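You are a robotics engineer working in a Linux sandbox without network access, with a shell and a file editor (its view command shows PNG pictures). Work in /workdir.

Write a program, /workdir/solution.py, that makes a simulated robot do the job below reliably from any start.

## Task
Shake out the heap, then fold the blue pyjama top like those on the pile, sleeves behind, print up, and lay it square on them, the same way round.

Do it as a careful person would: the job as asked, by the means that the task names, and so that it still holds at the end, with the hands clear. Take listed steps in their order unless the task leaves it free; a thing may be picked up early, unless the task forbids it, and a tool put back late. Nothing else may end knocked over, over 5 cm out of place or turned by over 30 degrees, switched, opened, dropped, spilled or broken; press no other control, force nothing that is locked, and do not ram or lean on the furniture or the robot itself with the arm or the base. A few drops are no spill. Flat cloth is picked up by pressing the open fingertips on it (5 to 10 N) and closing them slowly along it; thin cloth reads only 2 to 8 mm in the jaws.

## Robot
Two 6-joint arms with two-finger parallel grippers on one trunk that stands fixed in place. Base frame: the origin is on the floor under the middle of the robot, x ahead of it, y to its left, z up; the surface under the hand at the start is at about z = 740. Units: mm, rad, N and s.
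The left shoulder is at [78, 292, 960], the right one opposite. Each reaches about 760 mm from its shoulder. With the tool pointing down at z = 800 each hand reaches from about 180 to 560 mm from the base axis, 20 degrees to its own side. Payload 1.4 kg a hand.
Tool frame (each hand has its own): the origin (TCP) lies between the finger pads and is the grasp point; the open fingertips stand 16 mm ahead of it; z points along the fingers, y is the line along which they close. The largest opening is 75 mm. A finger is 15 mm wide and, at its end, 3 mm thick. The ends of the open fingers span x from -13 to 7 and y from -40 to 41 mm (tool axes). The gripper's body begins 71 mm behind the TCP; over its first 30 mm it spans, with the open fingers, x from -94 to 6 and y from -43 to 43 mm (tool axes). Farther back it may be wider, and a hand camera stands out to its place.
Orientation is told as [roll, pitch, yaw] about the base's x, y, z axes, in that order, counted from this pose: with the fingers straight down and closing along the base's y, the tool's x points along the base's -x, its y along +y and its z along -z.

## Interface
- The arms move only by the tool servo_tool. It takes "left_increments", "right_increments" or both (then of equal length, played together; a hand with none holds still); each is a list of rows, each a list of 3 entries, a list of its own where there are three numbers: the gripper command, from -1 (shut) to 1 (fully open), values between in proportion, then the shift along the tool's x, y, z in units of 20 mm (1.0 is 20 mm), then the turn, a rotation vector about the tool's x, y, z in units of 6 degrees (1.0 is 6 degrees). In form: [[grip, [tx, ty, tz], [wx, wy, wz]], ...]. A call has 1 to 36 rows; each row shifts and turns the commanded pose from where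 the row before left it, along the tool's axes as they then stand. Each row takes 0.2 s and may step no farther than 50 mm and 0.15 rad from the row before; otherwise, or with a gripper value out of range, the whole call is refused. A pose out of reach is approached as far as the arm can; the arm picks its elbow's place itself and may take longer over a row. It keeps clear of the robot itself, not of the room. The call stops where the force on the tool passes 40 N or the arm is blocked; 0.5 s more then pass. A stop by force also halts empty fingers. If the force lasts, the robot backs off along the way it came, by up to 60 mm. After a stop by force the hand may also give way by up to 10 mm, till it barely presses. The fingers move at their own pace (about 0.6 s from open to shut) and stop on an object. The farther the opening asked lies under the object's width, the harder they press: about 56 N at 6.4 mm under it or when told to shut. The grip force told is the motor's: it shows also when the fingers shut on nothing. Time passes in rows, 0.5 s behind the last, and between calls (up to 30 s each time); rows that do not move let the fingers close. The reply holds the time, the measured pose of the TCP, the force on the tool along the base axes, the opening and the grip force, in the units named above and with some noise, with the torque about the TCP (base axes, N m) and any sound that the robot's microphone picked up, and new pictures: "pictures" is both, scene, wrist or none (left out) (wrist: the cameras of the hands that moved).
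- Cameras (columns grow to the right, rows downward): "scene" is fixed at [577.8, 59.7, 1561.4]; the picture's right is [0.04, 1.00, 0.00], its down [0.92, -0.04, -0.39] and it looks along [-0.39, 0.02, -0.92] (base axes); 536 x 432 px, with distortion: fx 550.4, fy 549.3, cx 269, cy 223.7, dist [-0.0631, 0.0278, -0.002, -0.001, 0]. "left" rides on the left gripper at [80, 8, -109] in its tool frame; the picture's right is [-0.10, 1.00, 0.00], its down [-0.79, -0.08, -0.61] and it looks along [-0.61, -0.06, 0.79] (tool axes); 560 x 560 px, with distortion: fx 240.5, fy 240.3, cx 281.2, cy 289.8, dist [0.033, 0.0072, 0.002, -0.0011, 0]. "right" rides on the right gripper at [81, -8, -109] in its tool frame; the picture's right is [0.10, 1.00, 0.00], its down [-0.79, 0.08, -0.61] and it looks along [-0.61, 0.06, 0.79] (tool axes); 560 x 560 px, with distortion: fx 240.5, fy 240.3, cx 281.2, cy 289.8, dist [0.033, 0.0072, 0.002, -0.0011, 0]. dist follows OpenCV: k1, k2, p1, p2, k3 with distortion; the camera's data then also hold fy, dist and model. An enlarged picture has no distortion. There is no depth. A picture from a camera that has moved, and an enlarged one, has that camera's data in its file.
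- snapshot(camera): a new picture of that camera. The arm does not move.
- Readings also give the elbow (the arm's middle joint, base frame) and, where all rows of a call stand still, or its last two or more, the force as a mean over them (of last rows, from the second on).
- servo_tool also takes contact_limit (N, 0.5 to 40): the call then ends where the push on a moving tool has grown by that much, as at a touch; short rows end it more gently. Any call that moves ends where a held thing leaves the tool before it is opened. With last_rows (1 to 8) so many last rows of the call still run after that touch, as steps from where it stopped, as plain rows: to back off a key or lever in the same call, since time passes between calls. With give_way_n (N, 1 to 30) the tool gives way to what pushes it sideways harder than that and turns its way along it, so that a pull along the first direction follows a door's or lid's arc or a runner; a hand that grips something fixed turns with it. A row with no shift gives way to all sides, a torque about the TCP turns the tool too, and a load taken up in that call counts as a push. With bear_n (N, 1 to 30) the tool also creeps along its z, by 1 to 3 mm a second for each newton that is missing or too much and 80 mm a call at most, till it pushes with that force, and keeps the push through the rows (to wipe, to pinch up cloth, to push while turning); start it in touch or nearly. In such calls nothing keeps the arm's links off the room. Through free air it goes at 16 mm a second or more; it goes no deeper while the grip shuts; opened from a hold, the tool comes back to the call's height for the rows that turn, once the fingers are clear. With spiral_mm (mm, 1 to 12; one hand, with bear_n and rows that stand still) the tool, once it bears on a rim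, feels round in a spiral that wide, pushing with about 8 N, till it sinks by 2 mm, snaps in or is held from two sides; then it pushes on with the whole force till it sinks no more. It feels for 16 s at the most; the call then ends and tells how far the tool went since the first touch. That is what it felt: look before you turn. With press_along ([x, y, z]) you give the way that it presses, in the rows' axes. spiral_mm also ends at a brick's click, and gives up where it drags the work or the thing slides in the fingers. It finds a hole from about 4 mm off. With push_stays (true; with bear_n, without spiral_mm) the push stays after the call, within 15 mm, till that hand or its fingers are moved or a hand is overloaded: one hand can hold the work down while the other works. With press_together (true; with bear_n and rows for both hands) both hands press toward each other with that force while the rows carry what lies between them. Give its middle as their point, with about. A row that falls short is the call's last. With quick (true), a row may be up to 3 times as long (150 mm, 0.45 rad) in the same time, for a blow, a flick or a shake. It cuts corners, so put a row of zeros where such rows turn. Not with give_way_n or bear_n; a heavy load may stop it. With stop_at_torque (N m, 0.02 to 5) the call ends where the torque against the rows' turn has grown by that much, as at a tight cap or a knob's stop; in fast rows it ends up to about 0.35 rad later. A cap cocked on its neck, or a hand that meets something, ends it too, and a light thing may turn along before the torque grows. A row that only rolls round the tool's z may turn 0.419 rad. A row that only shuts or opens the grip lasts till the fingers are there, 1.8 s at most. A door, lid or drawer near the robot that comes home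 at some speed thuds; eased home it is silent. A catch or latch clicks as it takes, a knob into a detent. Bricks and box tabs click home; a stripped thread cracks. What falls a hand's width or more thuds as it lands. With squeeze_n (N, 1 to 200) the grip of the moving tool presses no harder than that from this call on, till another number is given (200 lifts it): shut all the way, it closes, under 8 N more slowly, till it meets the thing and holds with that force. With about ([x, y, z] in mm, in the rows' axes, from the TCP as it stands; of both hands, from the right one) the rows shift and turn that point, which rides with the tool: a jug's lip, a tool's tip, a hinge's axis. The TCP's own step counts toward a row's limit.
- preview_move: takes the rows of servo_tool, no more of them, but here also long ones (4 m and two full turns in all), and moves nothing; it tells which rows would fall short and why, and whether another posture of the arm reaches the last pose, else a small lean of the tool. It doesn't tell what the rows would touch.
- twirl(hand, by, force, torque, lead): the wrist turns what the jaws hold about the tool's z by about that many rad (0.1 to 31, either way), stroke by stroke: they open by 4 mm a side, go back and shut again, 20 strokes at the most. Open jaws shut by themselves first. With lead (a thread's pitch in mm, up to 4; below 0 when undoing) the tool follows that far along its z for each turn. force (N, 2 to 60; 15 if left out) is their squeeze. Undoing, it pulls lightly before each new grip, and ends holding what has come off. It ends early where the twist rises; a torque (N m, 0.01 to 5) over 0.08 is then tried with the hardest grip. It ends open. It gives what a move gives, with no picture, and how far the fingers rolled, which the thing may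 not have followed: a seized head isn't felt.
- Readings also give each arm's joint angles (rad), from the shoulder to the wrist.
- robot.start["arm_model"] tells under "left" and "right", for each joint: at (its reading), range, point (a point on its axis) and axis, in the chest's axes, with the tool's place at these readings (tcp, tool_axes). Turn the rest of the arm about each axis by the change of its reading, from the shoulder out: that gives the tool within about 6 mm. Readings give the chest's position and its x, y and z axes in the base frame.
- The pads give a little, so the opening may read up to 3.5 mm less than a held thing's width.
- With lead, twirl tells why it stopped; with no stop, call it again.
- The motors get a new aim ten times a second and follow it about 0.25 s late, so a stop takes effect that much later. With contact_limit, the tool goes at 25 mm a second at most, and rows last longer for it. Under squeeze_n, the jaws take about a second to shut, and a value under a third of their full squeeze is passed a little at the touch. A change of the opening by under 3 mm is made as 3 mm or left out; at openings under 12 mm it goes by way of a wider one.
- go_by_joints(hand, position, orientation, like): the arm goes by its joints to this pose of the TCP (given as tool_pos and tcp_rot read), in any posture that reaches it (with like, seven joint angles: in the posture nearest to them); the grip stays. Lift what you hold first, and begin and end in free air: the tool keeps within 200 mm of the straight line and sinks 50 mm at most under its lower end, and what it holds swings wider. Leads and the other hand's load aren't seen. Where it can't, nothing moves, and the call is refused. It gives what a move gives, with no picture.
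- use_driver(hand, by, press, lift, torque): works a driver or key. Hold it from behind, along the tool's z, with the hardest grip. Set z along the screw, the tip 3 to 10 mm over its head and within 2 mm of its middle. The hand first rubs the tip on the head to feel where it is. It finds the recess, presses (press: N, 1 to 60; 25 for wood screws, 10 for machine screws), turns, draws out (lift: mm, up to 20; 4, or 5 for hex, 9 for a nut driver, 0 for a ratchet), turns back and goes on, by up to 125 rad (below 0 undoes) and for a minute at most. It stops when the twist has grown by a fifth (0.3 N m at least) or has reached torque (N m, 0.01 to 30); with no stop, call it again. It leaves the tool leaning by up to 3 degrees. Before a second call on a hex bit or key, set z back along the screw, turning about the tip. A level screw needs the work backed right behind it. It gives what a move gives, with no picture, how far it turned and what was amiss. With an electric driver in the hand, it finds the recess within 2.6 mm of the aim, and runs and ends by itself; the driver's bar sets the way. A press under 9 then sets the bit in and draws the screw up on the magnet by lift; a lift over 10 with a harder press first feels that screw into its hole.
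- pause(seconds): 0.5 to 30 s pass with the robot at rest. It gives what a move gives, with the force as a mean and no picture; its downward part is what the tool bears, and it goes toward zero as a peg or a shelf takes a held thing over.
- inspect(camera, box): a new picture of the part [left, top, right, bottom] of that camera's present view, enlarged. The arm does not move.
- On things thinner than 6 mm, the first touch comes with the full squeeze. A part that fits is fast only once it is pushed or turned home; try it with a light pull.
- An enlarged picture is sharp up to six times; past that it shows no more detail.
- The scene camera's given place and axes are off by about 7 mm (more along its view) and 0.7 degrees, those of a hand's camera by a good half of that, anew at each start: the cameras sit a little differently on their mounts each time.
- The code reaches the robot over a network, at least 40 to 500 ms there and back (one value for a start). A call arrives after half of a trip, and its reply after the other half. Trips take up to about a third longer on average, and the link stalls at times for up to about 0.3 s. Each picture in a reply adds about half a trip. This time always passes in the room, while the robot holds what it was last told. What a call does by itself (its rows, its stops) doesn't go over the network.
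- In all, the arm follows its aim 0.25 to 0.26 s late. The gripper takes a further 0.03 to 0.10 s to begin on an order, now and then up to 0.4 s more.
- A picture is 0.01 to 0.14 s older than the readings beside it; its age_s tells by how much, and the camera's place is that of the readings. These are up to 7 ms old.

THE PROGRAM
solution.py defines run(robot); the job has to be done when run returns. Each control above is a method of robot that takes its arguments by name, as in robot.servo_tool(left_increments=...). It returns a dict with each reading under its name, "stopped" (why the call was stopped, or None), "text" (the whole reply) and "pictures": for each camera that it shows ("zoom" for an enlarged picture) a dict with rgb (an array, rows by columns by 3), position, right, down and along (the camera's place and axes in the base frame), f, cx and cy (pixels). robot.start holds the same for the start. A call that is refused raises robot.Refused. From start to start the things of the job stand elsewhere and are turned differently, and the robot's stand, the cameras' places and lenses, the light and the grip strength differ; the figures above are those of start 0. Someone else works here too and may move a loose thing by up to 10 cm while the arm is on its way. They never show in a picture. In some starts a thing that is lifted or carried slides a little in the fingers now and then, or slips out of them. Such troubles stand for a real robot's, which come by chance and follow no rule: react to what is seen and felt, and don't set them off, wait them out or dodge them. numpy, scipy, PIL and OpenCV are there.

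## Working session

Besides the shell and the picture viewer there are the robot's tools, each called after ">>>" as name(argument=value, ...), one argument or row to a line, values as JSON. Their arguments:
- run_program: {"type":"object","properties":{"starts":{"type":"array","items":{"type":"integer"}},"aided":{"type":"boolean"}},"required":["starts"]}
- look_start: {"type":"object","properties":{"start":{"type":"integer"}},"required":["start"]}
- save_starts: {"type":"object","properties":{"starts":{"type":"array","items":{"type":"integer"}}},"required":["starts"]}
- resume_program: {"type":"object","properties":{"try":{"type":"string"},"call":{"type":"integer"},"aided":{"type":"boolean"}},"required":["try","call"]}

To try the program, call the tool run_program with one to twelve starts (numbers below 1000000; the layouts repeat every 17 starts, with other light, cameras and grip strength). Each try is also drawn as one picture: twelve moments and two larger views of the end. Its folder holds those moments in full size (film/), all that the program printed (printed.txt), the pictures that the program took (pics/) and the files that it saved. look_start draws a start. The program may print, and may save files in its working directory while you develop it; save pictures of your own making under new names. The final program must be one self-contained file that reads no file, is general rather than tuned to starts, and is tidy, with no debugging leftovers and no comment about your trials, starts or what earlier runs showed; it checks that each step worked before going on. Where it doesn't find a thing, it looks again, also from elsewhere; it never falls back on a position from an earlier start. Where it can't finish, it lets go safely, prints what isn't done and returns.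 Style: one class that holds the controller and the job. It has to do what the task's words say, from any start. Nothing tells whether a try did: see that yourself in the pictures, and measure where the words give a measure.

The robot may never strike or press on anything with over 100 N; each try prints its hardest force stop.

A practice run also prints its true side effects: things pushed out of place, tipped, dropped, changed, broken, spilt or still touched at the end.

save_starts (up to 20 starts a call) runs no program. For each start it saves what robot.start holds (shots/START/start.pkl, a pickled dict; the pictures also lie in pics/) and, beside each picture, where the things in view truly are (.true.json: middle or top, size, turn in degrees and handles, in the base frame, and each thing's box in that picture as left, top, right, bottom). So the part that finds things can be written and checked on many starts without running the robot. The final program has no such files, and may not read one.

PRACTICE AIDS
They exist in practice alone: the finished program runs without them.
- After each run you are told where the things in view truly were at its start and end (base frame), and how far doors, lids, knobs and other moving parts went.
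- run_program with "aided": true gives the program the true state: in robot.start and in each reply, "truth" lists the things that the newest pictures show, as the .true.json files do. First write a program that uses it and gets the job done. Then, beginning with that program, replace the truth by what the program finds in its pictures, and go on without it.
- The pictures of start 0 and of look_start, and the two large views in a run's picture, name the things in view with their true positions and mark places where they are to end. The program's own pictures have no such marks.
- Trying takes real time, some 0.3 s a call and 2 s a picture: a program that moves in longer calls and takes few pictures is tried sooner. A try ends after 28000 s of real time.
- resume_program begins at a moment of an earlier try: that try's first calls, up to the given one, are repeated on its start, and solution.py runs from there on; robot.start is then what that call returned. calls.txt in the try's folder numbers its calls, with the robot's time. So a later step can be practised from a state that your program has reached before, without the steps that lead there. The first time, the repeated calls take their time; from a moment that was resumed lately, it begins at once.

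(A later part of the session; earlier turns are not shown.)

```bash
cd /workdir && cat dev/a_geom.py dev/b_arm.py
```

```text
"""Shakes out a crumpled pyjama top, folds it and lays it on the pile of folded ones.

Units are mm, degrees and N, in the robot's base frame. A pose is (position, rotation matrix) of a
hand's TCP. On the garment, s runs from the collar to the hem and t across it from its middle.
"""
import contextlib
import itertools
from collections import namedtuple

import cv2
import numpy as np
from scipy import ndimage
from scipy.optimize import least_squares
from scipy.spatial.transform import Rotation

HANDS = ("left", "right")
TABLE_Z = 740.0
PILE_Z = 782.0
PILE_HALF = np.array([114.5, 94.5])
PILE_GYRATION = 75.0  # of its friction on the table
PUSH_LEAN, PUSH_Z, PUSH_LEG, PUSH_GAIN, PUSH_GRIP, PUSH_LEAD, PUSH_SHORT = 6, 748.5, 17, 0.65, 0.68, 0.6, 10
PUSH_EFFORT = {"left": 2.5, "right": 1.0}
MOON = np.array([165.0, -10.0])  # (s, t) of the middle of the print's moon
# The print as discs (s and t from there, radius): the moon, the bite out of it, and the stars.
PRINT_DISCS = [(-8.8, 11.2, 39.8), (-24.1, 30.3, 33.1), (-27, 37, 8), (-32, -46, 5), (10, 67, 5), (38, -31, 5), (42, 41, 5)]
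# Poses (radius, azimuth, z, tilt, spin) of the left and right hand from which the room is first seen.
SURVEY = [((330, 8, 1030, 12, 30), (330, -10, 1030, 12, -30)), ((380, -35, 1060, 23, -30), (320, -55, 1060, 15, 30)),
          ((220, -25, 1110, 32), (220, 25, 1110, 32))]
PARKED = (230, 0, 1090, 25)
# Ways (s, height, tilt) along which the hands lay the top down: by its cuffs, by its hem, and by its middle.
CUFF_LAY = [(660, 350, 60), (640, 295, 55), (545, 185, 40), (430, 75, 20), (345, 15, 5)]
HEM_LAY = [(715, 455, 70), (690, 415, 65), (600, 320, 55), (500, 215, 45), (400, 110, 30), (312, 14, 10)]
HALF_LAY = [(290, 250, 35), (275, 190, 35), (180, 160, 35), (100, 105, 35), (45, 50, 40), (10, 12, 45)]
LAY_SHEAR, LAY_REST = 0.09, 6
PILE_LAY = [(-80, 345, 30), (-55, 305, 30), (5, 245, 35), (50, 200, 40), (100, 172, 45), (145, 163, 45), (100, 188, 45), (77, 184, 45),
            (33, 132, 40), (-9, 80, 40), (-51, 36, 45), (-79, 14, 45)]
LINE_GAP, LINE_FORCE, HALF_TWIST = 4.0, 8.0, 12
CUFF_INSETS, CUFF_CLOSING, CUFF_OPENING, CUFF_SPIN, CUFF_REACH = [(-10, 0), (12, -12)], 48, 30, 30, 645
HEM_INSET, HEM_CLOSING, HEM_OPENING, HEM_TAUT = (4, 20), 0, 32, 10
HALF_LENGTH, MID_SKEW, MID_INSET, MID_OPENING, MID_TAUT = 221, -1.0, 20, 44, 15
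SIDE_FOLD, SHOULDER_INSET, FOLD_INSET, LINE_OPENING, LINE_TAUT, LAY_FORWARD, OFFSET_GAIN = 86, 20, 18, 44, 15, 21, 0.9
UP = np.array([0.0, 0.0, 1.0])
FINGERS_DOWN = np.diag([-1.0, 1.0, -1.0])
FINGERTIPS = np.array([-3.0, 0.0, 16.0])
FINGER_SLANTS = np.array([[22.0, 12.0], [22.0, -12.0], [0.0, 15.0], [0.0, -15.0]])  # of the shut fingers' edges, about y and x
OPEN_TIP = np.array([5.1, 39.6, 16.0])
CAMERA = np.array([80.0, 0.0, -109.0])
WRIST_TO_TCP = np.array([44.0, 0.0, 166.3])
ARM_BASE = {"left": np.array([60.0, 300.0, 960.0]), "right": np.array([60.0, -300.0, 960.0])}
SHOULDER, UPPER_ARM, FOREARM, FOREARM_BEND, WRIST = 20.0, 264.0, 252.24, 0.24018, 73.9
JOINT_MIN = np.array([-2.58, -1.535, 0.6, -1.535, 0.035, -2.059])
JOINT_MAX = np.array([2.58, 2.059, 3.054, 1.535, 3.106, 2.059])
JOINT_LAG = np.array([4.5, 15, 12, 12, 9.5, 8.3]) / 1000  # how far friction makes a joint trail its command
JOINT_SAG = np.array([0, -2, 7, -1, 0, 0]) / 1000
ARM_STIFFNESS = 65000.0  # N/mm downward, times the square of the reach
BODY = np.array([165.0, 432.0, 850.0])  # the front, side and top of the box that the robot stands on
KEEP_OUT = np.array([262.0, 494.0])  # fingertips near the table hardly get inside this box round the robot
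# Spheres that wrap an arm: link (upper arm, forearm, wrist, tool), x and z on it, radius, and how far the centre
# stays from the robot's body and from the table.
SPHERE_LINK, SPHERE_X, SPHERE_Z, SPHERE_RADIUS, BODY_GAP, TABLE_GAP = np.array([
    [0, 190, 0, 40, 60, 0], [0, 266, 0, 55, 60, 0], [1, 68, 43, 52, 60, 50], [1, 122, 34, 38, 60, 50],
    [1, 184, 12, 33, 60, 50], [1, 256, 0, 42, 60, 60], [2, 0, -78, 38, 55, 60], [2, 50, -82, 35, 55, 40],
    [2, 90, -88, 29, 55, 40], [3, -44, -130, 42, 65, 60], [3, -44, -90, 52, 80, 55], [3, -28, -55, 42, 74, 38],
    [3, -10, -25, 26, 54, 15], [3, 0, 0, 20, 44, -99], [3, 25, -115, 18, 34, 25], [3, 80, -109, 22, 34, 26]]).T


def turn(axis, degrees):
    """Rotation matrix about the x (0), y (1) or z (2) axis."""
    c, s = np.cos(np.radians(degrees)), np.sin(np.radians(degrees))
    i, j = (axis + 1) % 3, (axis + 2) % 3
    matrix = np.eye(3)
    matrix[i, i], matrix[i, j], matrix[j, i], matrix[j, j] = c, -s, s, c
    return matrix


def from_rotvec(vector):
    return Rotation.from_rotvec(vector).as_matrix()


def to_rotvec(matrix):
    return Rotation.from_matrix(matrix).as_rotvec()


def unit(degrees):
    return np.stack([np.cos(np.radians(degrees)), np.sin(np.radians(degrees))], axis=-1)


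def bearing(vector):
    return np.degrees(np.arctan2(np.asarray(vector)[..., 1], np.asarray(vector)[..., 0]))


def wrap(degrees, period=360.0):
    return (degrees + period / 2) % period - period / 2


def at_height(xy, z):
    return np.array([xy[0], xy[1], z], float)


def attitude(heading, tilt, spin=0.0):
    """Fingers that lean by tilt toward the heading; at no spin they close across the heading."""
    return turn(2, heading) @ turn(1, -tilt) @ turn(2, spin) @ FINGERS_DOWN


def joints_for(hand, pose):
    """Joint angles (rad) that give a pose; where the arm is too short, the elbow's lies far beyond its range."""
    position, rotation = pose[:2]
    wrist = position - rotation @ WRIST_TO_TCP - ARM_BASE[hand]
    pan = np.arctan2(wrist[1], wrist[0])
    into_plane = turn(2, -np.degrees(pan))
    fingers, wrist = into_plane @ rotation[:, 2], into_plane @ wrist
    side, pitch = np.arcsin(np.clip(fingers[1], -1, 1)), np.arctan2(fingers[0], -fingers[2])
    u, v = wrist[0] - SHOULDER - WRIST * np.sin(pitch), wrist[2] + WRIST * np.cos(pitch)
    span = np.hypot(u, v)
    cosine = (UPPER_ARM ** 2 + span ** 2 - FOREARM ** 2) / (2 * UPPER_ARM * span)
    upper = np.arctan2(v, u) + np.arccos(np.clip(cosine, -1, 1))
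    fore = np.arctan2(v - UPPER_ARM * np.sin(upper), u - UPPER_ARM * np.cos(upper)) - FOREARM_BEND
    lacking = max(span - UPPER_ARM - FOREARM, 0) / 50
    roll = (turn(1, -np.degrees(pitch)) @ turn(0, np.degrees(side))).T @ into_plane @ rotation @ FINGERS_DOWN
    return np.array([pan, np.pi / 2 - upper, upper - fore - lacking, np.pi / 2 + fore - pitch, np.pi / 2 + side,
                     np.arctan2(roll[1, 0], roll[0, 0])])


def pose_for(hand, joints):
    upper = np.pi / 2 - joints[1]
    fore = upper - joints[2] + FOREARM_BEND
    pitch = np.pi - joints[1] - joints[2] - joints[3]
    wrist = np.array([SHOULDER + UPPER_ARM * np.cos(upper) + FOREARM * np.cos(fore) + WRIST * np.sin(pitch), 0.0,
                      UPPER_ARM * np.sin(upper) + FOREARM * np.sin(fore) - WRIST * np.cos(pitch)])
    pan = turn(2, np.degrees(joints[0]))
    rotation = (pan @ turn(1, -np.degrees(pitch)) @ turn(0, np.degrees(joints[4]) - 90)
                @ turn(2, np.degrees(joints[5])) @ FINGERS_DOWN)
    return ARM_BASE[hand] + pan @ wrist + rotation @ WRIST_TO_TCP, rotation


def spheres(hand, pose, joints):
    """Centres of the spheres that wrap an arm."""
    upper = np.pi / 2 - joints[1]
    slopes = np.exp(1j * np.array([upper, upper - joints[2] + FOREARM_BEND, np.pi - joints[1:4].sum()]))
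    starts = SHOULDER + np.cumsum([0, UPPER_ARM * slopes[0], FOREARM * slopes[1]])
    on_arm = SPHERE_LINK < 3
    link = SPHERE_LINK[on_arm]
    flat = starts[link] + slopes[link] * (SPHERE_X + 1j * SPHERE_Z)[on_arm]
    arm = ARM_BASE[hand] + np.array([flat.real * np.cos(joints[0]), flat.real * np.sin(joints[0]), flat.imag]).T
    return np.vstack([arm, pose[0] + np.array([SPHERE_X, SPHERE_Z]).T[~on_arm] @ pose[1][:, ::2].T])


def sphere_gaps(left, right):
    return np.linalg.norm(left[:, None] - right, axis=2) - SPHERE_RADIUS[:, None] - SPHERE_RADIUS


def gap_between(poses):
    """The free space between the two arms at {hand: pose}."""
    return float(sphere_gaps(*(spheres(hand, poses[hand], joints_for(hand, poses[hand])) for hand in HANDS)).min())


def tips_of(pose):
    return pose[0] + pose[1] @ FINGERTIPS


def on_tips(point, rotation):
    """The pose whose lowest fingertip edge is at a point."""
    return np.array(point, float) - rotation @ FINGERTIPS + UP * 9 * abs(rotation[2, 0]), rotation


def raised(pose, height):
    return pose[0] + UP * height, pose[1]


def backed(pose, distance):
    return pose[0] - distance * pose[1][:, 2], pose[1]


def azimuth(hand, point):
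    return bearing(np.asarray(point)[..., :2] - ARM_BASE[hand][:2])


def radial_pose(hand, radius, azimuth, z, tilt, spin=0.0):
    return at_height(ARM_BASE[hand][:2] + radius * unit(azimuth), z), attitude(azimuth, tilt, spin)


def off_box(points, half):
    """How far points lie outside a box round the origin."""
    beyond = np.abs(points) - half
    return np.linalg.norm(np.maximum(beyond, 0), axis=-1) + np.minimum(beyond.max(axis=-1), 0)


def hardship(value, easy, utmost):
    """A cost that begins where a value passes what is easy, and grows steeply beyond the utmost."""
    share = np.maximum((value - easy) / (utmost - easy), 0)
    return 4 * share ** 2 + 6 * share ** 4


def print_pattern():
    """Weights, on cells of 2 mm round the moon's middle, of where the print lies."""
    cells = np.moveaxis(np.mgrid[-80:81:2, -80:81:2], 0, -1)
    outer, inner, *stars = (np.clip((radius - np.linalg.norm(cells - (s, t), axis=2)) / 3 + 0.5, 0, 1)
                            for s, t, radius in PRINT_DISCS)
    pattern = np.maximum(outer - inner, 0) + 1.5 * sum(stars)
    return (pattern / pattern.sum()).astype(np.float32)


def box_pattern(half):
    """Weights, on cells of 2 mm, of a rectangle's rim: positive inside its edges and negative outside."""
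    outside = (np.abs(np.moveaxis(np.mgrid[-180:181:2, -180:181:2], 0, -1)) - half).max(axis=2)
    pattern = -np.tanh(outside / 3) * (np.abs(outside) < 26)
    return (pattern / np.abs(pattern).sum()).astype(np.float32)


Outline = namedtuple("Outline", "grid mask z views")  # the cells at height z that the top covers in some views


class Unfinished(Exception):
    """The job cannot go on; the message tells why."""


class Setback(Exception):
    """A step did not work, and the top has to be spread out anew; the message tells why."""


class Frame:
    """Plane coordinates (s, t) with their origin and the heading of s in the base frame, and a grid on them."""

    def __init__(self, origin, heading, s_range=(-400, 400), t_range=(-400, 400), cell=2.0):
        self.origin, self.heading, self.cell = np.array(origin[:2], float), heading, cell
        self.s, self.t = np.arange(*s_range, cell), np.arange(*t_range, cell)
        self.shape = len(self.s), len(self.t)

    def xy(self, s, t):
        return self.origin + np.multiply.outer(s, unit(self.heading)) + np.multiply.outer(t, unit(self.heading + 90))

    def st(self, xy):
        return (np.asarray(xy)[..., :2] - self.origin) @ np.array([unit(self.heading), unit(self.heading + 90)]).T

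    def moved(self, s, t, degrees=0.0):
        return Frame(self.xy(s, t), self.heading + degrees)

    def offset_of(self, other):
        """How far another frame lies from this one, and by how many degrees it is turned."""
        return np.linalg.norm(other.origin - self.origin), abs(wrap(other.heading - self.heading))

    def grid(self, s_range, t_range, cell=2.0):
        return Frame(self.origin, self.heading, s_range, t_range, cell)

    def points(self, z):
        return np.dstack([self.xy(*np.meshgrid(self.s, self.t, indexing="ij")), np.full(self.shape, z)])

    def cells(self, mask):
        """The (s, t) of a mask's cells."""
        return np.c_[self.s[rows], self.t[columns]]




class TopFolder:
    """The controller of both arms and their cameras, and the folding job."""

    def __init__(self, robot):
        self.robot = robot
        self.reply = robot.start
        self.wrist_error = {hand: np.zeros(6) for hand in HANDS}
        self.mount_error = {hand: np.zeros(3) for hand in HANDS}
        self.seat_error = {hand: np.zeros(3) for hand in HANDS}
        self.opening = {hand: float(self.reply[hand + "_finger_gap"]) for hand in HANDS}
        self.sent = {hand: self.read_pose(hand) for hand in HANDS}
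        self.adrift = set()
        self.white, self.print_offsets = {}, {}
        self.room_yaw = None
        self.table = None
        self.home = self.pile = self.pushes_home = None
        self.pile_away = False
        self.spread_at = self.halve_at = self.pile_at = None

    # ------------------------------------------------------------------ postures

    def read_pose(self, hand):
        rotation = Rotation.from_euler("xyz", self.reply[hand + "_tcp_rot"]).as_matrix() @ FINGERS_DOWN
        return np.array(self.reply[hand + "_tool_pos"], float), rotation

    def shifted(self, hand, pose, sign):
        """Turns a pose as read into the true one (sign 1), or a true one into its reading (sign -1)."""
        joints = joints_for(hand, pose)
        return pose_for(hand, joints + sign * self.wrist_error[hand]) if joints[2] > FOREARM_BEND else pose[:2]

    def pose(self, hand):
        return self.shifted(hand, self.read_pose(hand), 1)

    def aim(self, hand):
        return self.shifted(hand, self.sent[hand], 1)

    def strains(self, poses, pile=None):
        """By how much poses (about mm) pass the margins kept from the joints' ends, the robot, the table and a pile.

        The second result tells how far the two arms come inside the margin between them.
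        """
        own, centres = [], {}
        for hand, pose in poses.items():
            joints = joints_for(hand, pose)
            centres[hand] = places = spheres(hand, pose, joints)
            joints = joints - self.wrist_error[hand]
            below = TABLE_GAP + TABLE_Z - places[:, 2]
            own += [(0.1 - np.minimum(joints - JOINT_MIN, JOINT_MAX - joints)) * 120, BODY_GAP - off_box(places, BODY),
                    105 - np.linalg.norm(places - ARM_BASE[hand], axis=1), below]
            if pile:
                own.append(np.minimum(below + PILE_Z - TABLE_Z, SPHERE_RADIUS - off_box(pile.st(places), PILE_HALF)))
        mutual = 45 - sphere_gaps(centres["left"], centres["right"]).min(axis=1) if len(poses) == 2 else np.zeros(1)
        return np.maximum(np.concatenate(own), 0), np.maximum(mutual, 0)

    def arranged(self, points, wishes, guesses=None, twist=15.0, lean=25.0, level=1.0, pile=None, rises=(0,)):
        """Poses with the fingertips at points that fit the arms, turned as near to the wished rotations as can be.

        twist and lean tell by how many degrees they may readily differ; level, how far (sine) the closing line may
        slope. Gives the cost and the poses; the cost is infinite where they do not fit.
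        """
        hands, guesses = list(points), guesses or wishes

        def poses_of(values):
            return {hand: on_tips(points[hand], from_rotvec(values[3 * index:][:3]) @ guesses[hand])
                    for index, hand in enumerate(hands)}

        def misfit(values):
            poses = poses_of(values)
            parts = [values / 1.2]
            for rise in rises:
                own, mutual = self.strains({hand: raised(pose, rise) for hand, pose in poses.items()}, pile)
                parts += [own, mutual / 8]
            for hand, (_, rotation) in poses.items():
                turned = wrap(bearing(rotation[:, 1]) - bearing(wishes[hand][:, 1]))
                parts += [[turned / twist, rotation[2, 1] / level], (rotation - wishes[hand])[:, 2] / np.radians(lean)]
            return np.concatenate(parts)

        fit = least_squares(misfit, np.zeros(3 * len(hands)), x_scale=0.3, ftol=1e-3, xtol=1e-3, max_nfev=40)
        poses = poses_of(fit.x)
        own, mutual = self.strains(poses, pile)
        return (fit.cost if own.max() < 7 and mutual.max() < 38 else np.inf), poses

    def fitted(self, points, wishes, guesses=None, twist=15.0):
        """As arranged, but the hands turn farther from the wished rotations where nothing else fits."""
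        for slack, start in ((1, guesses), (3, guesses), (3, {hand: attitude(azimuth(hand, points[hand]), 15) for hand in points})):
            cost, poses = self.arranged(points, wishes, start, twist * slack, 25 * slack)
            if np.isfinite(cost):
                return poses
        raise Unfinished("a place is out of the arms' reach")

    def eased(self, hand, pose):
        """The pose, leant and turned as far as the arm needs to fit."""
        if self.strains({hand: pose})[0].max() < 7:
            return pose
        return self.fitted({hand: tips_of(pose) - UP * 9 * abs(pose[1][2, 0])}, {hand: pose[1]})[hand]

    # ------------------------------------------------------------------ moves

    def play(self, paths, **options):
        """Plays lists of (position, rotation, opening), one entry a row; tells whether all of it was done."""
        count = len(next(iter(paths.values())))
        if count > 36:
            return (self.play({hand: path[:count // 2] for hand, path in paths.items()}, **options)
                    and self.play({hand: path[count // 2:] for hand, path in paths.items()}, **options))
        ends, rows = {}, {}
        for hand, path in paths.items():
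            position, rotation = self.sent[hand]
            rows[hand + "_increments"] = steps = []
            for entry in path:
                next_position, next_rotation = self.shifted(hand, entry, -1)
                steps.append([float(np.clip(entry[2] / 37.5 - 1, -1, 1)),
                              (rotation.T @ (next_position - position) / 20).tolist(),
                              (to_rotvec(rotation.T @ next_rotation) / np.radians(6)).tolist()])
                position, rotation = next_position, next_rotation
            ends[hand] = position, rotation
        self.reply = self.robot.servo_tool(**rows, **options)
        self.sent.update(ends)
        for hand, path in paths.items():
            self.opening[hand] = path[-1][2]
            if self.reply["stopped"] or hand + " hand out of reach" in self.reply["text"]:
                self.sent[hand] = self.read_pose(hand)
                self.adrift.add(hand)
        return not self.reply["stopped"] and all(np.linalg.norm(self.sent[hand][0] - ends[hand][0]) < 25 for hand in paths)

    def regain(self, hand):
        """Sets a hand's commanded pose anew, which is known only roughly once a move has been cut short."""
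        position, rotation = self.sent[hand]
        with contextlib.suppress(self.robot.Refused):
            self.reply = self.robot.go_by_joints(
                hand=hand, position=position.tolist(), like=list(self.reply[hand + "_joint angles"]),
                orientation=Rotation.from_matrix(rotation @ FINGERS_DOWN).as_euler("xyz").tolist())
            self.adrift.remove(hand)

    @staticmethod
    def between(hand, start, end, count, by_joints):
        shares = np.arange(1, count + 1) / count
        if by_joints:
            first, last = joints_for(hand, start), joints_for(hand, end)
            return [pose_for(hand, first + (last - first) * share) for share in shares]
        twist = to_rotvec(start[1].T @ end[1])
        return [(start[0] + (end[0] - start[0]) * share, start[1] @ from_rotvec(twist * share)) for share in shares]

    def rows_through(self, ways, step, by_joints=False, max_turn=0.135):
        """Cuts equally long lists of poses into rows that the hands can play together."""
        paths = {hand: [] for hand in ways}
        here = {hand: self.aim(hand) for hand in ways}
        for index in range(len(next(iter(ways.values())))):
            count = 1
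            while True:
                legs = {hand: self.between(hand, here[hand], ways[hand][index], count, by_joints) for hand in ways}
                need = max(max(np.linalg.norm(b[0] - a[0]) / step, np.linalg.norm(to_rotvec(a[1].T @ b[1])) / max_turn)
                           for hand, leg in legs.items() for a, b in zip([here[hand]] + leg, leg))
                if need <= 1:
                    break
                if count > 100:
                    raise Unfinished("there is no smooth way to a pose")
                count = max(count + 1, int(count * need))
            for hand, leg in legs.items():
                paths[hand] += [pose + (self.opening[hand],) for pose in leg]
                here[hand] = leg[-1]
        return paths

    def move(self, ways, step=45.0, by_joints=False, settle=0, **options):
        """Moves hands through poses ({hand: pose or list of poses}), then rests for some rows."""
        ways = {hand: [self.eased(hand, pose) for pose in (way if isinstance(way, list) else [way])]
                for hand, way in ways.items()}
        paths = self.rows_through(ways, step, by_joints, 0.4 if options.get("quick") else 0.135)
        return self.play({hand: path + path[-1:] * settle for hand, path in paths.items()}, **options)

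    def least_gap(self, paths):
        """The least free space between the arms along paths; a hand that has none stands still."""
        count = len(next(iter(paths.values())))
        return min(gap_between({hand: paths[hand][row] if hand in paths else self.aim(hand) for hand in HANDS})
                   for row in range(count))

    def travel(self, poses, **options):
        """Moves free hands to poses by their joints: together, or one after the other where that is safer."""
        for hand in self.adrift & set(poses):
            if self.sent[hand][0][2] > TABLE_Z + 80:
                self.regain(hand)
        ways = {hand: [self.eased(hand, pose)] for hand, pose in poses.items()}
        if len(poses) == 2:
            plans = [ways]
            for first, second in (HANDS, HANDS[::-1]):
                here, there = {hand: [self.aim(hand)] for hand in HANDS}, [radial_pose(second, *PARKED)]
                plans += [{first: ways[first] * 2, second: here[second] + ways[second]},
                          {first: here[first] + ways[first] * 2, second: there * 2 + ways[second]}]
            ways = max(plans, key=lambda plan: min(self.least_gap(self.rows_through(plan, 45, True)), 45) - 6 * len(plan["left"]))
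        return self.move(ways, by_joints=True, settle=1, **options)

    def jaws(self, hands, opening):
        return self.play({hand: [self.aim(hand) + (opening,)] for hand in hands})

    def holds(self, hand):
        return self.opening[hand] == 0 and 0.7 < self.reply[hand + "_finger_gap"] < 20

    def park(self, hand):
        self.travel({hand: radial_pose(hand, *PARKED)})
```

```bash
cd /workdir && cat dev/h_job.py
```

```text
    # ------------------------------------------------------------------- job

    def see_top(self, guess, s, z):
        """The top's outline from above a guessed frame's place s, and its own frame, from its print at height z."""
        outline = self.find_top(self.look(guess.xy(s, 0)), (TABLE_Z + 2 + z) / 2)
        frames = {view["camera"]: frame for view in outline.views if (frame := self.print_frame(view, guess, z))}
        if not frames:
            raise Setback("the print does not show")
        moon = np.mean([frame.xy(*MOON) for frame in frames.values()], axis=0)
        self.print_offsets = {hand: np.clip(frame.xy(*MOON) - moon, -20, 20) for hand, frame in frames.items()}
        return outline, Frame(moon, bearing(sum(unit(frame.heading) for frame in frames.values()))).moved(*-MOON)

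    def cuffs(self, outline, heaped):
        """The sleeves' ends, the left hand's first.

        They lie beside the print if that shows, else at a heap's two ends, else about where the hands last laid them.
        """
        cells = self.cells_of(outline)
        hull = cv2.convexHull(cells.astype(np.float32))[:, 0].astype(float)
        guess = Frame(cells.mean(axis=0), self.spread_at.heading + 160).moved(*-MOON)
        top = np.ptp(hull, axis=0).max() > 300 and self.print_frame(outline.views[-1], guess, outline.z, 130, 80)
        if top or not heaped:
            s, t = (top or self.spread_at.moved(CUFF_LAY[-1][0] + 105, 0, 180)).st(hull).T
            return hull[[np.argmax(side * t - 0.5 * np.abs(s - 105)) for side in (-1, 1)]]
        apart = np.linalg.norm(hull[:, None] - hull, axis=2)
        ends = hull[list(np.unravel_index(apart.argmax(), apart.shape))]
        return ends[np.argsort(ends @ unit(-55))]

    def draw_closer(self, outline, point, goal):
        """Draws the cloth at a point, or as near to it as a hand reaches, some way toward a goal."""
        near, far = sorted(HANDS, key=lambda hand: np.linalg.norm(point - ARM_BASE[hand][:2]))
        cells = self.cells_of(outline._replace(mask=ndimage.binary_erosion(outline.mask, iterations=4)))
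        beyond = np.maximum(np.linalg.norm(cells - ARM_BASE[near][:2], axis=1) - CUFF_REACH + 15, 0) + np.maximum(10 - self.on_table(cells), 0)
        point = cells[np.argmin(np.linalg.norm(cells - point, axis=1) + 10 * beyond)]
        self.park(far)
        self.pinch(self.grasps_at({near: at_height(point, TABLE_Z + 3)}, bearing(point - cells.mean(axis=0)) + CUFF_CLOSING, 30),
                   outline, 30, hover=120)
        goal = point + np.clip(np.linalg.norm(point - ARM_BASE[far][:2]) - 580, 60, 190) * unit(bearing(goal - point))
        self.carry(self.ways_through([({near: at_height(point, TABLE_Z + 28)}, 15), ({near: at_height(goal, TABLE_Z + 14)}, 15)], twist=40), step=25)
        self.let_go([near], rise=110)

    def cuff_grasps(self, outline, heaped):
        """Grasps at the cuffs; a cuff that its hand cannot reach is first drawn closer."""
        for _ in range(4):
            ends = self.cuffs(outline, heaped)
            axis = bearing(ends[0] - ends[1])
            points = {hand: at_height(Frame(end, axis).xy(*inset), TABLE_Z + 3) for hand, end, inset in zip(HANDS, ends, CUFF_INSETS)}
            lacks = {hand: max(np.linalg.norm((point - ARM_BASE[hand])[:2]) - CUFF_REACH, -self.on_table(point[:2]))
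                     for hand, point in points.items()}
            worse = max(HANDS, key=lacks.get)
            grasps = lacks[worse] < 0 and self.grasps_at(points, axis + CUFF_CLOSING, 20)
            if grasps:
                return grasps, outline
            self.draw_closer(outline, points[worse][:2], self.spread_at.xy(450, 130 if worse == "left" else -130))
            outline = self.find_top(self.look(ends.mean(axis=0)))
        raise Setback("the top cannot be reached as it lies")

    def shake_out(self, outline, heaped):
        """Lifts the top by its cuffs, stretches and shakes it, and lays it on its front with the hem far and free."""
        self.pinch(*self.cuff_grasps(outline, heaped), CUFF_OPENING, hover=120, force=6)
        frame, spins = self.spread_at, (0, CUFF_SPIN)
        self.carry({hand: raised(self.aim(hand), 120) for hand in HANDS})
        self.carry(self.pair(frame, [(450, 260, 30)], 350, 15, spins), by_joints=True)
        for width in (420, 460, 500):
            self.carry(self.pair(frame, [(440, 350, 35)], width, 15, spins), settle=1)
            if width - self.hands_apart() > 22:
                break
        width = min(width, self.hands_apart() + 10)
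        self.shake(80, 2)
        self.carry(self.pair(frame, CUFF_LAY[:1], width, 15, spins), step=35, settle=2)
        self.carry(self.pair(frame, CUFF_LAY[1:], width, 15, spins), step=38)
        self.let_go(opening=30)
        return self.find_top(self.look(frame.xy(450, 0)))

    def spread(self, outline):
        """Lifts the top by the corners of its hem and lays it flat on its back."""
        frame = self.spread_at
        cells = frame.st(self.cells_of(outline))
        cells = cells[cells[:, 0] > cells[:, 0].max() - 110]
        corners = np.array([cells[np.argmax(cells @ (1, 0.8 * side))] for side in (1, -1)])
        hem = Frame(frame.xy(*corners.mean(axis=0)), frame.heading + bearing(corners[0] - corners[1]) - 90)
        width = np.linalg.norm(corners[0] - corners[1])
        self.note("hem", corners.round().tolist(), round(width))
        if not 270 < width < 340:
            raise Setback("the hem does not lie free")
        points = self.abreast(hem, [(-HEM_INSET[0], 2, 0)], width - 2 * HEM_INSET[1])[0][0]
        self.pinch(self.grasps_at(points, hem.heading + HEM_CLOSING, 25), outline, HEM_OPENING, force=6)
        width = self.hands_apart() + HEM_TAUT
        self.carry(self.ways_through(self.abreast(frame, [(560, 150, 30), (460, 400, 45)], width - 20), heading=frame.heading, twist=25))
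        self.carry(self.ways_through(self.abreast(frame, [(460, 480, 55)], width), heading=frame.heading, twist=25), settle=1)
        self.note("hem width", round(width), round(self.hands_apart()))
        self.shake(80, 2)
        self.lay(self.ways_through(self.abreast(frame, HEM_LAY, width), heading=frame.heading, twist=25), 4)

    def lay(self, ways, rest):
        """Carries the top to the start of ways, lets it come to rest, lays it along them and lets go."""
        self.carry({hand: way[0] for hand, way in ways.items()}, step=35, settle=rest)
        self.carry({hand: way[1:] for hand, way in ways.items()}, step=30, settle=1)
        self.let_go()

    def halve(self, leeway):
        """Lifts the flat top by its sides at half its length, and lays it down with the lower half behind."""
        outline, top = self.see_top(self.spread_at.moved(HEM_LAY[-1][0] + 405, 0, 180), 200, TABLE_Z + 6)
        cells = top.st(self.cells_of(outline))
        sides = np.array([np.percentile(np.r_[0, cells[np.abs(cells[:, 0] - s) < 6, 1]], (0, 100)) for s in (250, 280, 310)]).mean(axis=0)
        self.note("FLAT", round(top.heading), "s", cells[:, 0].min().round(), cells[:, 0].max().round(), "sides", sides)
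        if max(np.abs(sides - (-153, 153)).max(), cells[:, 0].min() - 10, 395 - cells[:, 0].max()) > 22 * leeway:
            raise Setback("the top does not lie flat")
        middle = top.moved(HALF_LENGTH, sides.mean(), 180 + MID_SKEW)
        points = self.abreast(middle, [(0, 2, 0)], np.ptp(sides) - 2 * MID_INSET)[0][0]
        self.pinch(self.grasps_at(points, middle.heading + 180, reversal=1.2), outline, MID_OPENING, by_print=top.heading)
        width = self.hands_apart() + MID_TAUT
        self.carry(self.ways_through(self.abreast(middle, [(0, 100, 15), (0, 200, 25), (0, 290, 30)], width), twist=25), step=40)
        self.shake(40, 1)
        self.note("mid width", round(np.ptp(sides) - 2 * MID_INSET), round(width), round(self.hands_apart()))
        self.lay(self.ways_through(self.abreast(self.halve_at, HALF_LAY, width), wrap(self.halve_at.heading - middle.heading),
                                   self.halve_at.heading, twist=HALF_TWIST), 3)

    def see_half(self, leeway):
        """The halved top's outline, its frame and its length from the collar to the fold."""
        outline, printed = self.see_top(self.halve_at.moved(228, 0, 180), 120, TABLE_Z + 14)
        cells, across = printed.st(self.cells_of(outline)), np.arange(-90, 91, 10)
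        slope, length = np.polyfit(across, [cells[np.abs(cells[:, 1] - t) < 5, 0].max(initial=0) for t in across], 1)
        skew = np.degrees(np.arctan(slope))
        top = printed.moved(*MOON, -skew / 2).moved(*-MOON)
        cells = top.st(self.cells_of(outline))
        body = cells[np.abs(cells[:, 1]) < SIDE_FOLD, 0]
        self.note("HALF L", round(length), "skew", round(skew, 1), "packet", cells.min(axis=0).round(), cells.max(axis=0).round(), "body", body.min().round())
        if max(abs(length - 217) / 16, abs(skew) / 8, abs(body.min()) / 22) > leeway:
            raise Setback("the fold across the top is not straight")
        return outline, top, length

    def pile_offsets(self):
        """How far across the pile each hand finds it from where the right one saw it."""
        self.park("right")
        s, t = OFFSET_GAIN * np.clip(self.pile.st(self.see_pile(self.pile, hand="left").origin), -20, 20)
        return {hand: at_height(self.pile.xy(s, across) - self.pile.origin, 0) for hand, across in zip(HANDS, (t, 0))}

    def fold_onto_pile(self, leeway):
        """Lifts the halved top along one side's fold, so that this sleeve hangs behind, and lays it on the pile over the other."""
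        offsets = self.pile_offsets()
        outline, top, length = self.see_half(1.5 * leeway)
        cells = top.st(self.cells_of(outline))
        # The pinch at the shoulder has to catch the hem below it too.
        ends = {"right": np.clip(2 * length - 416, 26, 50) + SHOULDER_INSET,
                "left": cells[np.abs(cells[:, 1] - SIDE_FOLD) < 6, 0].max() - FOLD_INSET}
        points = {hand: at_height(top.xy(ends[hand], SIDE_FOLD), TABLE_Z + 3) for hand in HANDS}
        grasps = self.pinch(self.grasps_at(points, top.heading + 90), outline, LINE_OPENING, force=LINE_FORCE, spread=30,
                            by_print=top.heading + 90)
        for inward in (12, 24):
            if self.reply["right_finger_gap"] > LINE_GAP:
                break
            self.note("thin", self.reply["right_finger_gap"])
            self.jaws(["right"], LINE_OPENING)
            self.move({"right": raised(self.pose("right"), 30)})
            self.press_and_close({"right": (grasps["right"][0] + at_height(inward * unit(top.heading), 0), grasps["right"][1])},
                                 LINE_OPENING, LINE_FORCE + 1)
            ends["right"] += 12
        middle, width = (ends["left"] + ends["right"]) / 2, self.hands_apart() + LINE_TAUT
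        line = top.moved(middle, SIDE_FOLD, -90)
        self.carry(self.ways_through(self.abreast(line, [(5, 60, 10), (30, 200, 20), (40, 340, 30)], width), twist=25), step=40)
        if self.reply["right_finger_gap"] < LINE_GAP - 0.4:
            self.note("THIN", self.reply["right_finger_gap"])
        across = self.pile.moved(length / 2 - middle + LAY_FORWARD, 0, 90)
        self.lay_on_pile(across, width, offsets, wrap(across.heading - line.heading))
        self.jaws(HANDS, 25)
        self.move({hand: backed(self.aim(hand), 30) for hand in HANDS}, step=20)
        self.move(self.ways_through([({hand: tips_of(self.aim(hand)) + at_height(30 * unit(across.heading + side * 90), 70)
                                       for hand, side in zip(HANDS, (1, -1))}, 10)], twist=40), step=30)

    def lay_on_pile(self, across, width, offsets, turned):
        # Hanging, the top leans toward its fold, so the hands stay toward the collar by a share of their height.
        stations = [({hand: point + offsets[hand] + at_height(LAY_SHEAR * (point[2] - PILE_Z) * unit(self.pile.heading), 0)
                      for hand, point in points.items()}, tilt)
                    for points, tilt in self.abreast(across, PILE_LAY, width, PILE_Z)]
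        self.carry(self.ways_through(stations[:1], turned, twist=25), step=35, settle=LAY_REST)
        self.note("line width", round(width), round(self.hands_apart()))
        self.carry(self.ways_through(stations[1:], heading=across.heading, twist=25), step=25, settle=1)

    def inspect_result(self):
        """How far the folded top's edges (fold, collar, and both sides) lie outside those of the pile."""
        self.park("left")
        view, grid = self.look_down(self.pile.origin), self.pile.grid((-220, 220), (-220, 220))
        cells = grid.cells((self.patches([view], grid, (PILE_Z + 6, PILE_Z + 20), "top") + [np.ones(grid.shape, bool)])[0])
        self.note("RESULT", cells.min(axis=0), cells.max(axis=0), "area", len(cells) * 4)

    def put_down(self):
        """Lays whatever the hands still hold on the table, lets go and lifts both hands clear."""
        place = self.halve_at if self.pile_away else self.spread_at.moved(330, 0)
        stations = self.abreast(place, [(180, 260, 30), (30, 30, 10)], np.clip(self.hands_apart(), 200, 280))
        holding = [hand for hand in HANDS if self.holds(hand)]
        for hand in HANDS:
            if hand not in holding:
                self.jaws([hand], 40.0)
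                self.move({hand: raised(self.aim(hand), max(TABLE_Z + 120 - self.aim(hand)[0][2], 1))})
                self.park(hand)
        if holding:
            self.move(self.ways_through([({hand: points[hand] for hand in holding}, tilt) for points, tilt in stations], twist=90), step=30)
            self.let_go(holding, 40.0, 110)

    def work(self):
        outline = self.survey()
        self.plan_layout()
        for leeway in (1.0, 1.2, 1.5, 2.0):
            try:
                self.spread(self.shake_out(outline, heaped=leeway == 1))
                self.halve(leeway)
                self.see_half(leeway)
                self.fetch_pile()
                self.fold_onto_pile(leeway)
                break
            except Setback as setback:
                self.note("SETBACK", setback)
                self.put_down()
                if self.pile_away:
                    self.return_pile(False)
                outline = self.find_top(self.look(self.spread_at.xy(480, 0)))
        else:
            raise Unfinished("the top is not folded")
        self.inspect_result()
        self.return_pile(True)
        self.park("right")
```

```bash
cd /workdir && cat dev/e_hand.py dev/d_map.py
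```

```text
    # ---------------------------------------------------------------- grasps

    def grasps_at(self, points, closing, twist=15.0, reversal=0.0):
        """Poses with level fingertips at points that close about along a bearing, or None.

        reversal is what it costs a hand to point its y axis against the bearing.
        """
        choices = []
        for hand, point in points.items():
            outward = azimuth(hand, point)
            off = wrap(closing - 90 - outward, 180)
            offs = [off] + ([off - np.sign(off) * 180] if abs(off) > 55 else [])
            choices.append([(attitude(outward + off, 5), attitude(outward + off / 2, 20)) for off in offs])
        options = [self.arranged(points, *({hand: own[part] for hand, own in zip(points, choice)} for part in (0, 1)),
                                 twist=twist, level=0.04, pile=self.pile, rises=(0, 50))
                   for choice in itertools.product(*choices)]
        cost, poses = min(options, key=lambda option: option[0] + reversal * sum(
            rotation[:2, 1] @ unit(closing) < 0 for _, rotation in option[1].values()))
        return poses if np.isfinite(cost) else None

    def ways_through(self, stations, turned=0.0, heading=None, twist=15.0):
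        """Poses through stations ({hand: fingertip point}, tilt) for hands that turn their load by so many degrees.

        The fingers lean toward the heading, or away from the arm's base.
        """
        last = {hand: self.aim(hand)[1] for hand in stations[0][0]}
        closings = {hand: bearing(rotation[:, 1]) + turned for hand, rotation in last.items()}
        ways = {hand: [] for hand in last}
        for points, tilt in stations:
            toward = {hand: azimuth(hand, point) if heading is None else heading for hand, point in points.items()}
            wishes = {hand: attitude(toward[hand], tilt, closings[hand] - 90 - toward[hand]) for hand in points}
            for hand, pose in self.fitted(points, wishes, last, twist).items():
                ways[hand].append(pose)
                last[hand] = pose[1]
        return ways

    def close_view(self, hand):
        view = self.view_of(hand, self.reply["pictures"][hand])
        view["position"], view["rotation"] = self.camera_pose(view, self.wrist_error[hand], self.mount_error[hand])
        return view

    def corrections(self, grasps, outline, spread, by_print):
        """From hands above their grasps: by how much each has to shift to meet the outline as planned.

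        Along the bearing by_print, each goes by where its own camera saw the print.
        """
        shifts = {}
        for hand in grasps:
            view, point = self.close_view(hand), tips_of(grasps[hand])
            shift, match = self.outline_shift(view, outline, point, spread)
            if match < 0.55:
                raise Setback("the top no longer lies as it was seen")
            slant = (point - view["position"])[:2] / (view["position"][2] - point[2])
            shifts[hand] = shift - slant * (slant @ shift) / (slant @ slant + 0.5) if match > 0.8 else np.zeros(2)
            if by_print is not None:
                shifts[hand] += unit(by_print) * (unit(by_print) @ (self.print_offsets.get(hand, 0) - shifts[hand]))
            self.note("shift", hand, shift, shifts[hand], round(match, 2))
        return shifts

    def press_and_close(self, grasps, opening, force):
        """Lowers the open fingertips on cloth, presses, and closes them along it."""
        if not self.move({hand: (position + at_height(-16 * rotation[:2, 2], 22), rotation)
                          for hand, (position, rotation) in grasps.items()}, step=30, settle=2):
            return
        paths, gives = {}, {hand: np.sum((pose[0] - ARM_BASE[hand])[:2] ** 2) / ARM_STIFFNESS for hand, pose in grasps.items()}
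        for hand in grasps:
            position, rotation = self.aim(hand)
            aim = position + at_height(0.7 * np.clip(position - self.pose(hand)[0], -12, 12), -22)
            paths[hand] = [(aim - UP * share * min(8 * gives[hand], 12), rotation, opening) for share in (-0.3, 0.5, 1, 1)]
        if not self.play(paths):
            return
        for hand in grasps:
            position, rotation = self.aim(hand)
            aim = at_height(position, self.pose(hand)[0][2] - np.clip(force * gives[hand], 6, 30))
            paths[hand] = [(aim, rotation, opening * share) for share in (1, 1, 0)]
        self.play(paths)

    def pinch(self, grasps, outline, opening, hover=70.0, force=7.0, spread=22, by_print=None):
        """Pinches up cloth with each hand, after a close look at it; a hand that misses tries again, wider and harder."""
        if grasps is None:
            raise Setback("the top cannot be reached as it lies")
        missing = grasps
        for attempt in range(3):
            for hand in missing:
                self.opening[hand] = opening + 8 * attempt
            if self.travel({hand: raised(pose, hover) for hand, pose in missing.items()}, pictures="wrist"):
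                if attempt == 0:
                    shifts = self.corrections(grasps, outline, spread, by_print)
                    missing = grasps = {hand: (pose[0] + at_height(shifts[hand], 0), pose[1]) for hand, pose in grasps.items()}
                self.press_and_close(missing, opening + 8 * attempt, force + 1.5 * attempt)
            missing = {hand: pose for hand, pose in missing.items() if not self.holds(hand)}
            if not missing:
                return grasps
            self.note("missed", list(missing))
            self.jaws(missing, opening)
        raise Setback("a pinch finds no cloth")

    def carry(self, ways, **options):
        """Moves hands that hold cloth, and checks that they still do; after a stop they go on from the nearest pose."""
        ways = {hand: way if isinstance(way, list) else [way] for hand, way in ways.items()}
        for _ in range(3):
            done = self.move(ways, **options)
            if not all(self.holds(hand) for hand in ways):
                raise Setback("the cloth slipped out of a hand")
            if done:
                return
            nearest = np.argmin(sum(np.linalg.norm([pose[0] - self.pose(hand)[0] for pose in way], axis=1) for hand, way in ways.items()))
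            ways, options = {hand: way[nearest:] for hand, way in ways.items()}, dict(options, step=20)
        raise Setback("an arm was stopped")

    def hands_apart(self):
        return np.linalg.norm(np.subtract(*(tips_of(self.pose(hand)) for hand in HANDS))[:2])

    def let_go(self, hands=HANDS, opening=26.0, rise=70.0):
        self.jaws(hands, opening)
        self.move(self.ways_through([({hand: tips_of(self.aim(hand)) + UP * rise for hand in hands}, 10)], twist=40))

    def shake(self, stroke, times):
        aims = {hand: self.aim(hand) for hand in HANDS}
        self.play({hand: [(position - UP * share * stroke, rotation, 0.0) for share in [1, 0] * times]
                   for hand, (position, rotation) in aims.items()}, quick=True)

    @staticmethod
    def abreast(frame, stations, width, floor=TABLE_Z):
        """Stations of both hands side by side, from (s, height over the floor, tilt) in a frame."""
        return [({hand: at_height(frame.xy(s, side * width / 2), floor + height) for hand, side in zip(HANDS, (1, -1))}, tilt)
                for s, height, tilt in stations]

    def pair(self, frame, stations, width, toe_in, spins=(0, 0)):
        """Poses of both hands abreast that lean along a frame's heading, turned toward each other by toe_in."""
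        return {hand: [self.eased(hand, on_tips(points[hand], attitude(frame.heading - side * toe_in, tilt, spin)))
                       for points, tilt in self.abreast(frame, stations, width)]
                for hand, side, spin in zip(HANDS, (1, -1), spins)}
    @staticmethod
    def colours(view):
        """Masks of a picture, by name: the blue top, the pile, its top garment, the print's moon and the robot's parts."""
        def filled(mask):
            return ndimage.binary_fill_holes(cv2.morphologyEx(mask.astype(np.uint8), cv2.MORPH_CLOSE, np.ones((3, 3))))

        if "masks" not in view:
            rgb = cv2.GaussianBlur(view["rgb"], (0, 0), 0.7)
            red, green, blue = rgb.transpose(2, 0, 1)
            ground = (blue > 1.45 * red + 0.015) & (blue > 1.15 * green)
            coloured = rgb.max(axis=2) > 1.5 * rgb.min(axis=2) + 0.03
            top, moon = filled(ground), (red > 1.4 * blue + 0.02) & (green > 0.75 * red) & (green < red)
            dark = ~top & ~coloured & (rgb.max(axis=2) < 0.4)
            dark = cv2.dilate(cv2.morphologyEx(dark.astype(np.uint8), cv2.MORPH_OPEN, np.ones((4, 4))), np.ones((7, 7))) > 0
            enclosed = cv2.morphologyEx((ground | dark).astype(np.uint8), cv2.MORPH_CLOSE, np.ones((21, 21))) > 0
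            view["masks"] = dict(top=top, pile=filled(coloured | ground), upper=filled(red > 1.9 * blue + 0.02) & ~top, moon=moon,
                                 print=moon | enclosed & (red > 0.75 * blue) & ~dark, clear=~dark)
        return view["masks"]

    def on_grid(self, view, grid, z, *names):
        """Which cells of a grid at height z a view shows, and which of them lie in the named masks."""
        masks, (u, v) = self.colours(view), self.project(view, grid.points(z))
        return [cv2.remap(masks["clear"].astype(np.uint8), u, v, cv2.INTER_NEAREST) > 0] + [
            cv2.remap(masks[name].astype(np.float32), u, v, cv2.INTER_LINEAR, borderMode=cv2.BORDER_REPLICATE) > 0.5
            for name in names]

    def outline_shift(self, view, outline, point, spread):
        """How far an outline lies off near a point in a close view, and how well it then fits."""
        grid, mask, z, _ = outline
        patch = Frame(point, 0, *[(-2 * spread, 2 * spread)] * 2, 1.0)
        seen, blue = self.on_grid(view, patch, z, "top")
        wider = Frame(point, 0, *[(-2 * spread - 24, 2 * spread + 24)] * 2, 1.0)
        cells = (grid.st(wider.points(z)) - (grid.s[0], grid.t[0])) / grid.cell
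        known = ndimage.map_coordinates(mask.astype(np.float32), cells.transpose(2, 0, 1), order=1)
        weight = seen * np.exp(-np.add.outer(patch.s ** 2, patch.t ** 2) / (2 * spread ** 2))
        if weight.sum() < 300:
            return np.zeros(2), 1.0
        match = cv2.matchTemplate(2 * known - 1, (weight * (2 * blue - 1) / weight.sum()).astype(np.float32), cv2.TM_CCORR)
        shifts = np.stack(np.meshgrid(*[np.arange(24, -25, -1.0)] * 2, indexing="ij"), axis=-1)
        best = np.unravel_index(np.argmax(match - 3.3e-3 / spread * (shifts ** 2).sum(axis=2)), match.shape)
        return shifts[best], float(match[best])

    def patches(self, views, grid, heights, name):
        """The patches of a grid that lie in a mask at each height and in each view that shows them, largest first."""
        inside, outside = np.zeros(grid.shape, bool), np.zeros(grid.shape, bool)
        for view, z in itertools.product(views, heights):
            seen, within = self.on_grid(view, grid, z, name)
            inside |= seen & within
            outside |= seen & ~within
        labels = ndimage.label(ndimage.binary_opening(inside & ~outside))[0]
        order = np.argsort(-np.bincount(labels.ravel())[1:])[:6]
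        return [ndimage.binary_fill_holes(labels == index + 1) for index in order]

    def silhouette(self, views, grid, z):
        """The cells of a grid at height z that the blue top covers."""
        return (self.patches(views, grid, [z], "top") + [np.zeros(grid.shape, bool)])[0]

    def match(self, view, name, heights, pattern, guess, shift, twist):
        """How well a pattern fits a mask at all of some heights near a guessed frame, and the frame where it fits best."""
        half = len(pattern) // 2
        grid = guess.grid(*[(-shift - 2 * half, shift + 2 * half + 1)] * 2)
        seen, inside = np.all([self.on_grid(view, grid, z, name) for z in heights], axis=0)
        picture = cv2.GaussianBlur((seen * (2.0 * inside - 1)).astype(np.float32), (0, 0), 0.8)
        turned = (cv2.warpAffine(pattern, cv2.getRotationMatrix2D((half, half), angle, 1), pattern.shape)
                  for angle in range(-twist, twist + 1, 2))
        fits = np.array([cv2.matchTemplate(picture, weights, cv2.TM_CCORR) for weights in turned])
        peak = np.maximum(fits - fits.max() + 0.06, 0)
        labels = ndimage.label(peak)[0]
        angle, s, t = ndimage.center_of_mass(peak * (labels == labels.flat[fits.argmax()]))
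        return fits.max(), guess.moved(grid.cell * s - shift, grid.cell * t - shift, 2 * angle - twist)

    def print_frame(self, view, guess, z, shift=120, twist=30):
        """The garment's frame near a guess, from its print at height z, or None if the view doesn't show enough of it."""
        score, frame = self.match(view, "print", [z], print_pattern(), guess.moved(*MOON), shift, twist)
        return frame.moved(*-MOON) if score > 0.2 else None

    def pictures_from(self, poses):
        self.travel(poses, pictures="wrist")
        return [self.locate(self.view_of(hand, self.reply["pictures"][hand])) for hand in poses]

    def look(self, centre, back=260.0, height=1110.0):
        """The views of both hands' cameras from where they overlook a place."""
        radii = {hand: np.clip(np.linalg.norm(centre - ARM_BASE[hand][:2]) - back, 200, 420) for hand in HANDS}
        return self.pictures_from({hand: radial_pose(hand, radii[hand], azimuth(hand, centre), height, 27) for hand in HANDS})

    def look_down(self, centre, hand="right", height=1120.0):
        """The view of one hand's camera from as nearly above a place as its arm gets."""
        radius, outward = np.linalg.norm(centre - ARM_BASE[hand][:2]), azimuth(hand, centre)
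        for back in range(20, 600, 20):
            rotation = attitude(outward, np.degrees(np.arctan2(back, height - PILE_Z)) - 14)
            pose = at_height(centre - back * unit(outward), height) - rotation @ CAMERA, rotation
            if back > radius - 250 or self.strains({hand: pose})[0].max() < 4:
                return self.pictures_from({hand: pose})[0]
        raise Unfinished("a place is too far away to be seen")
```

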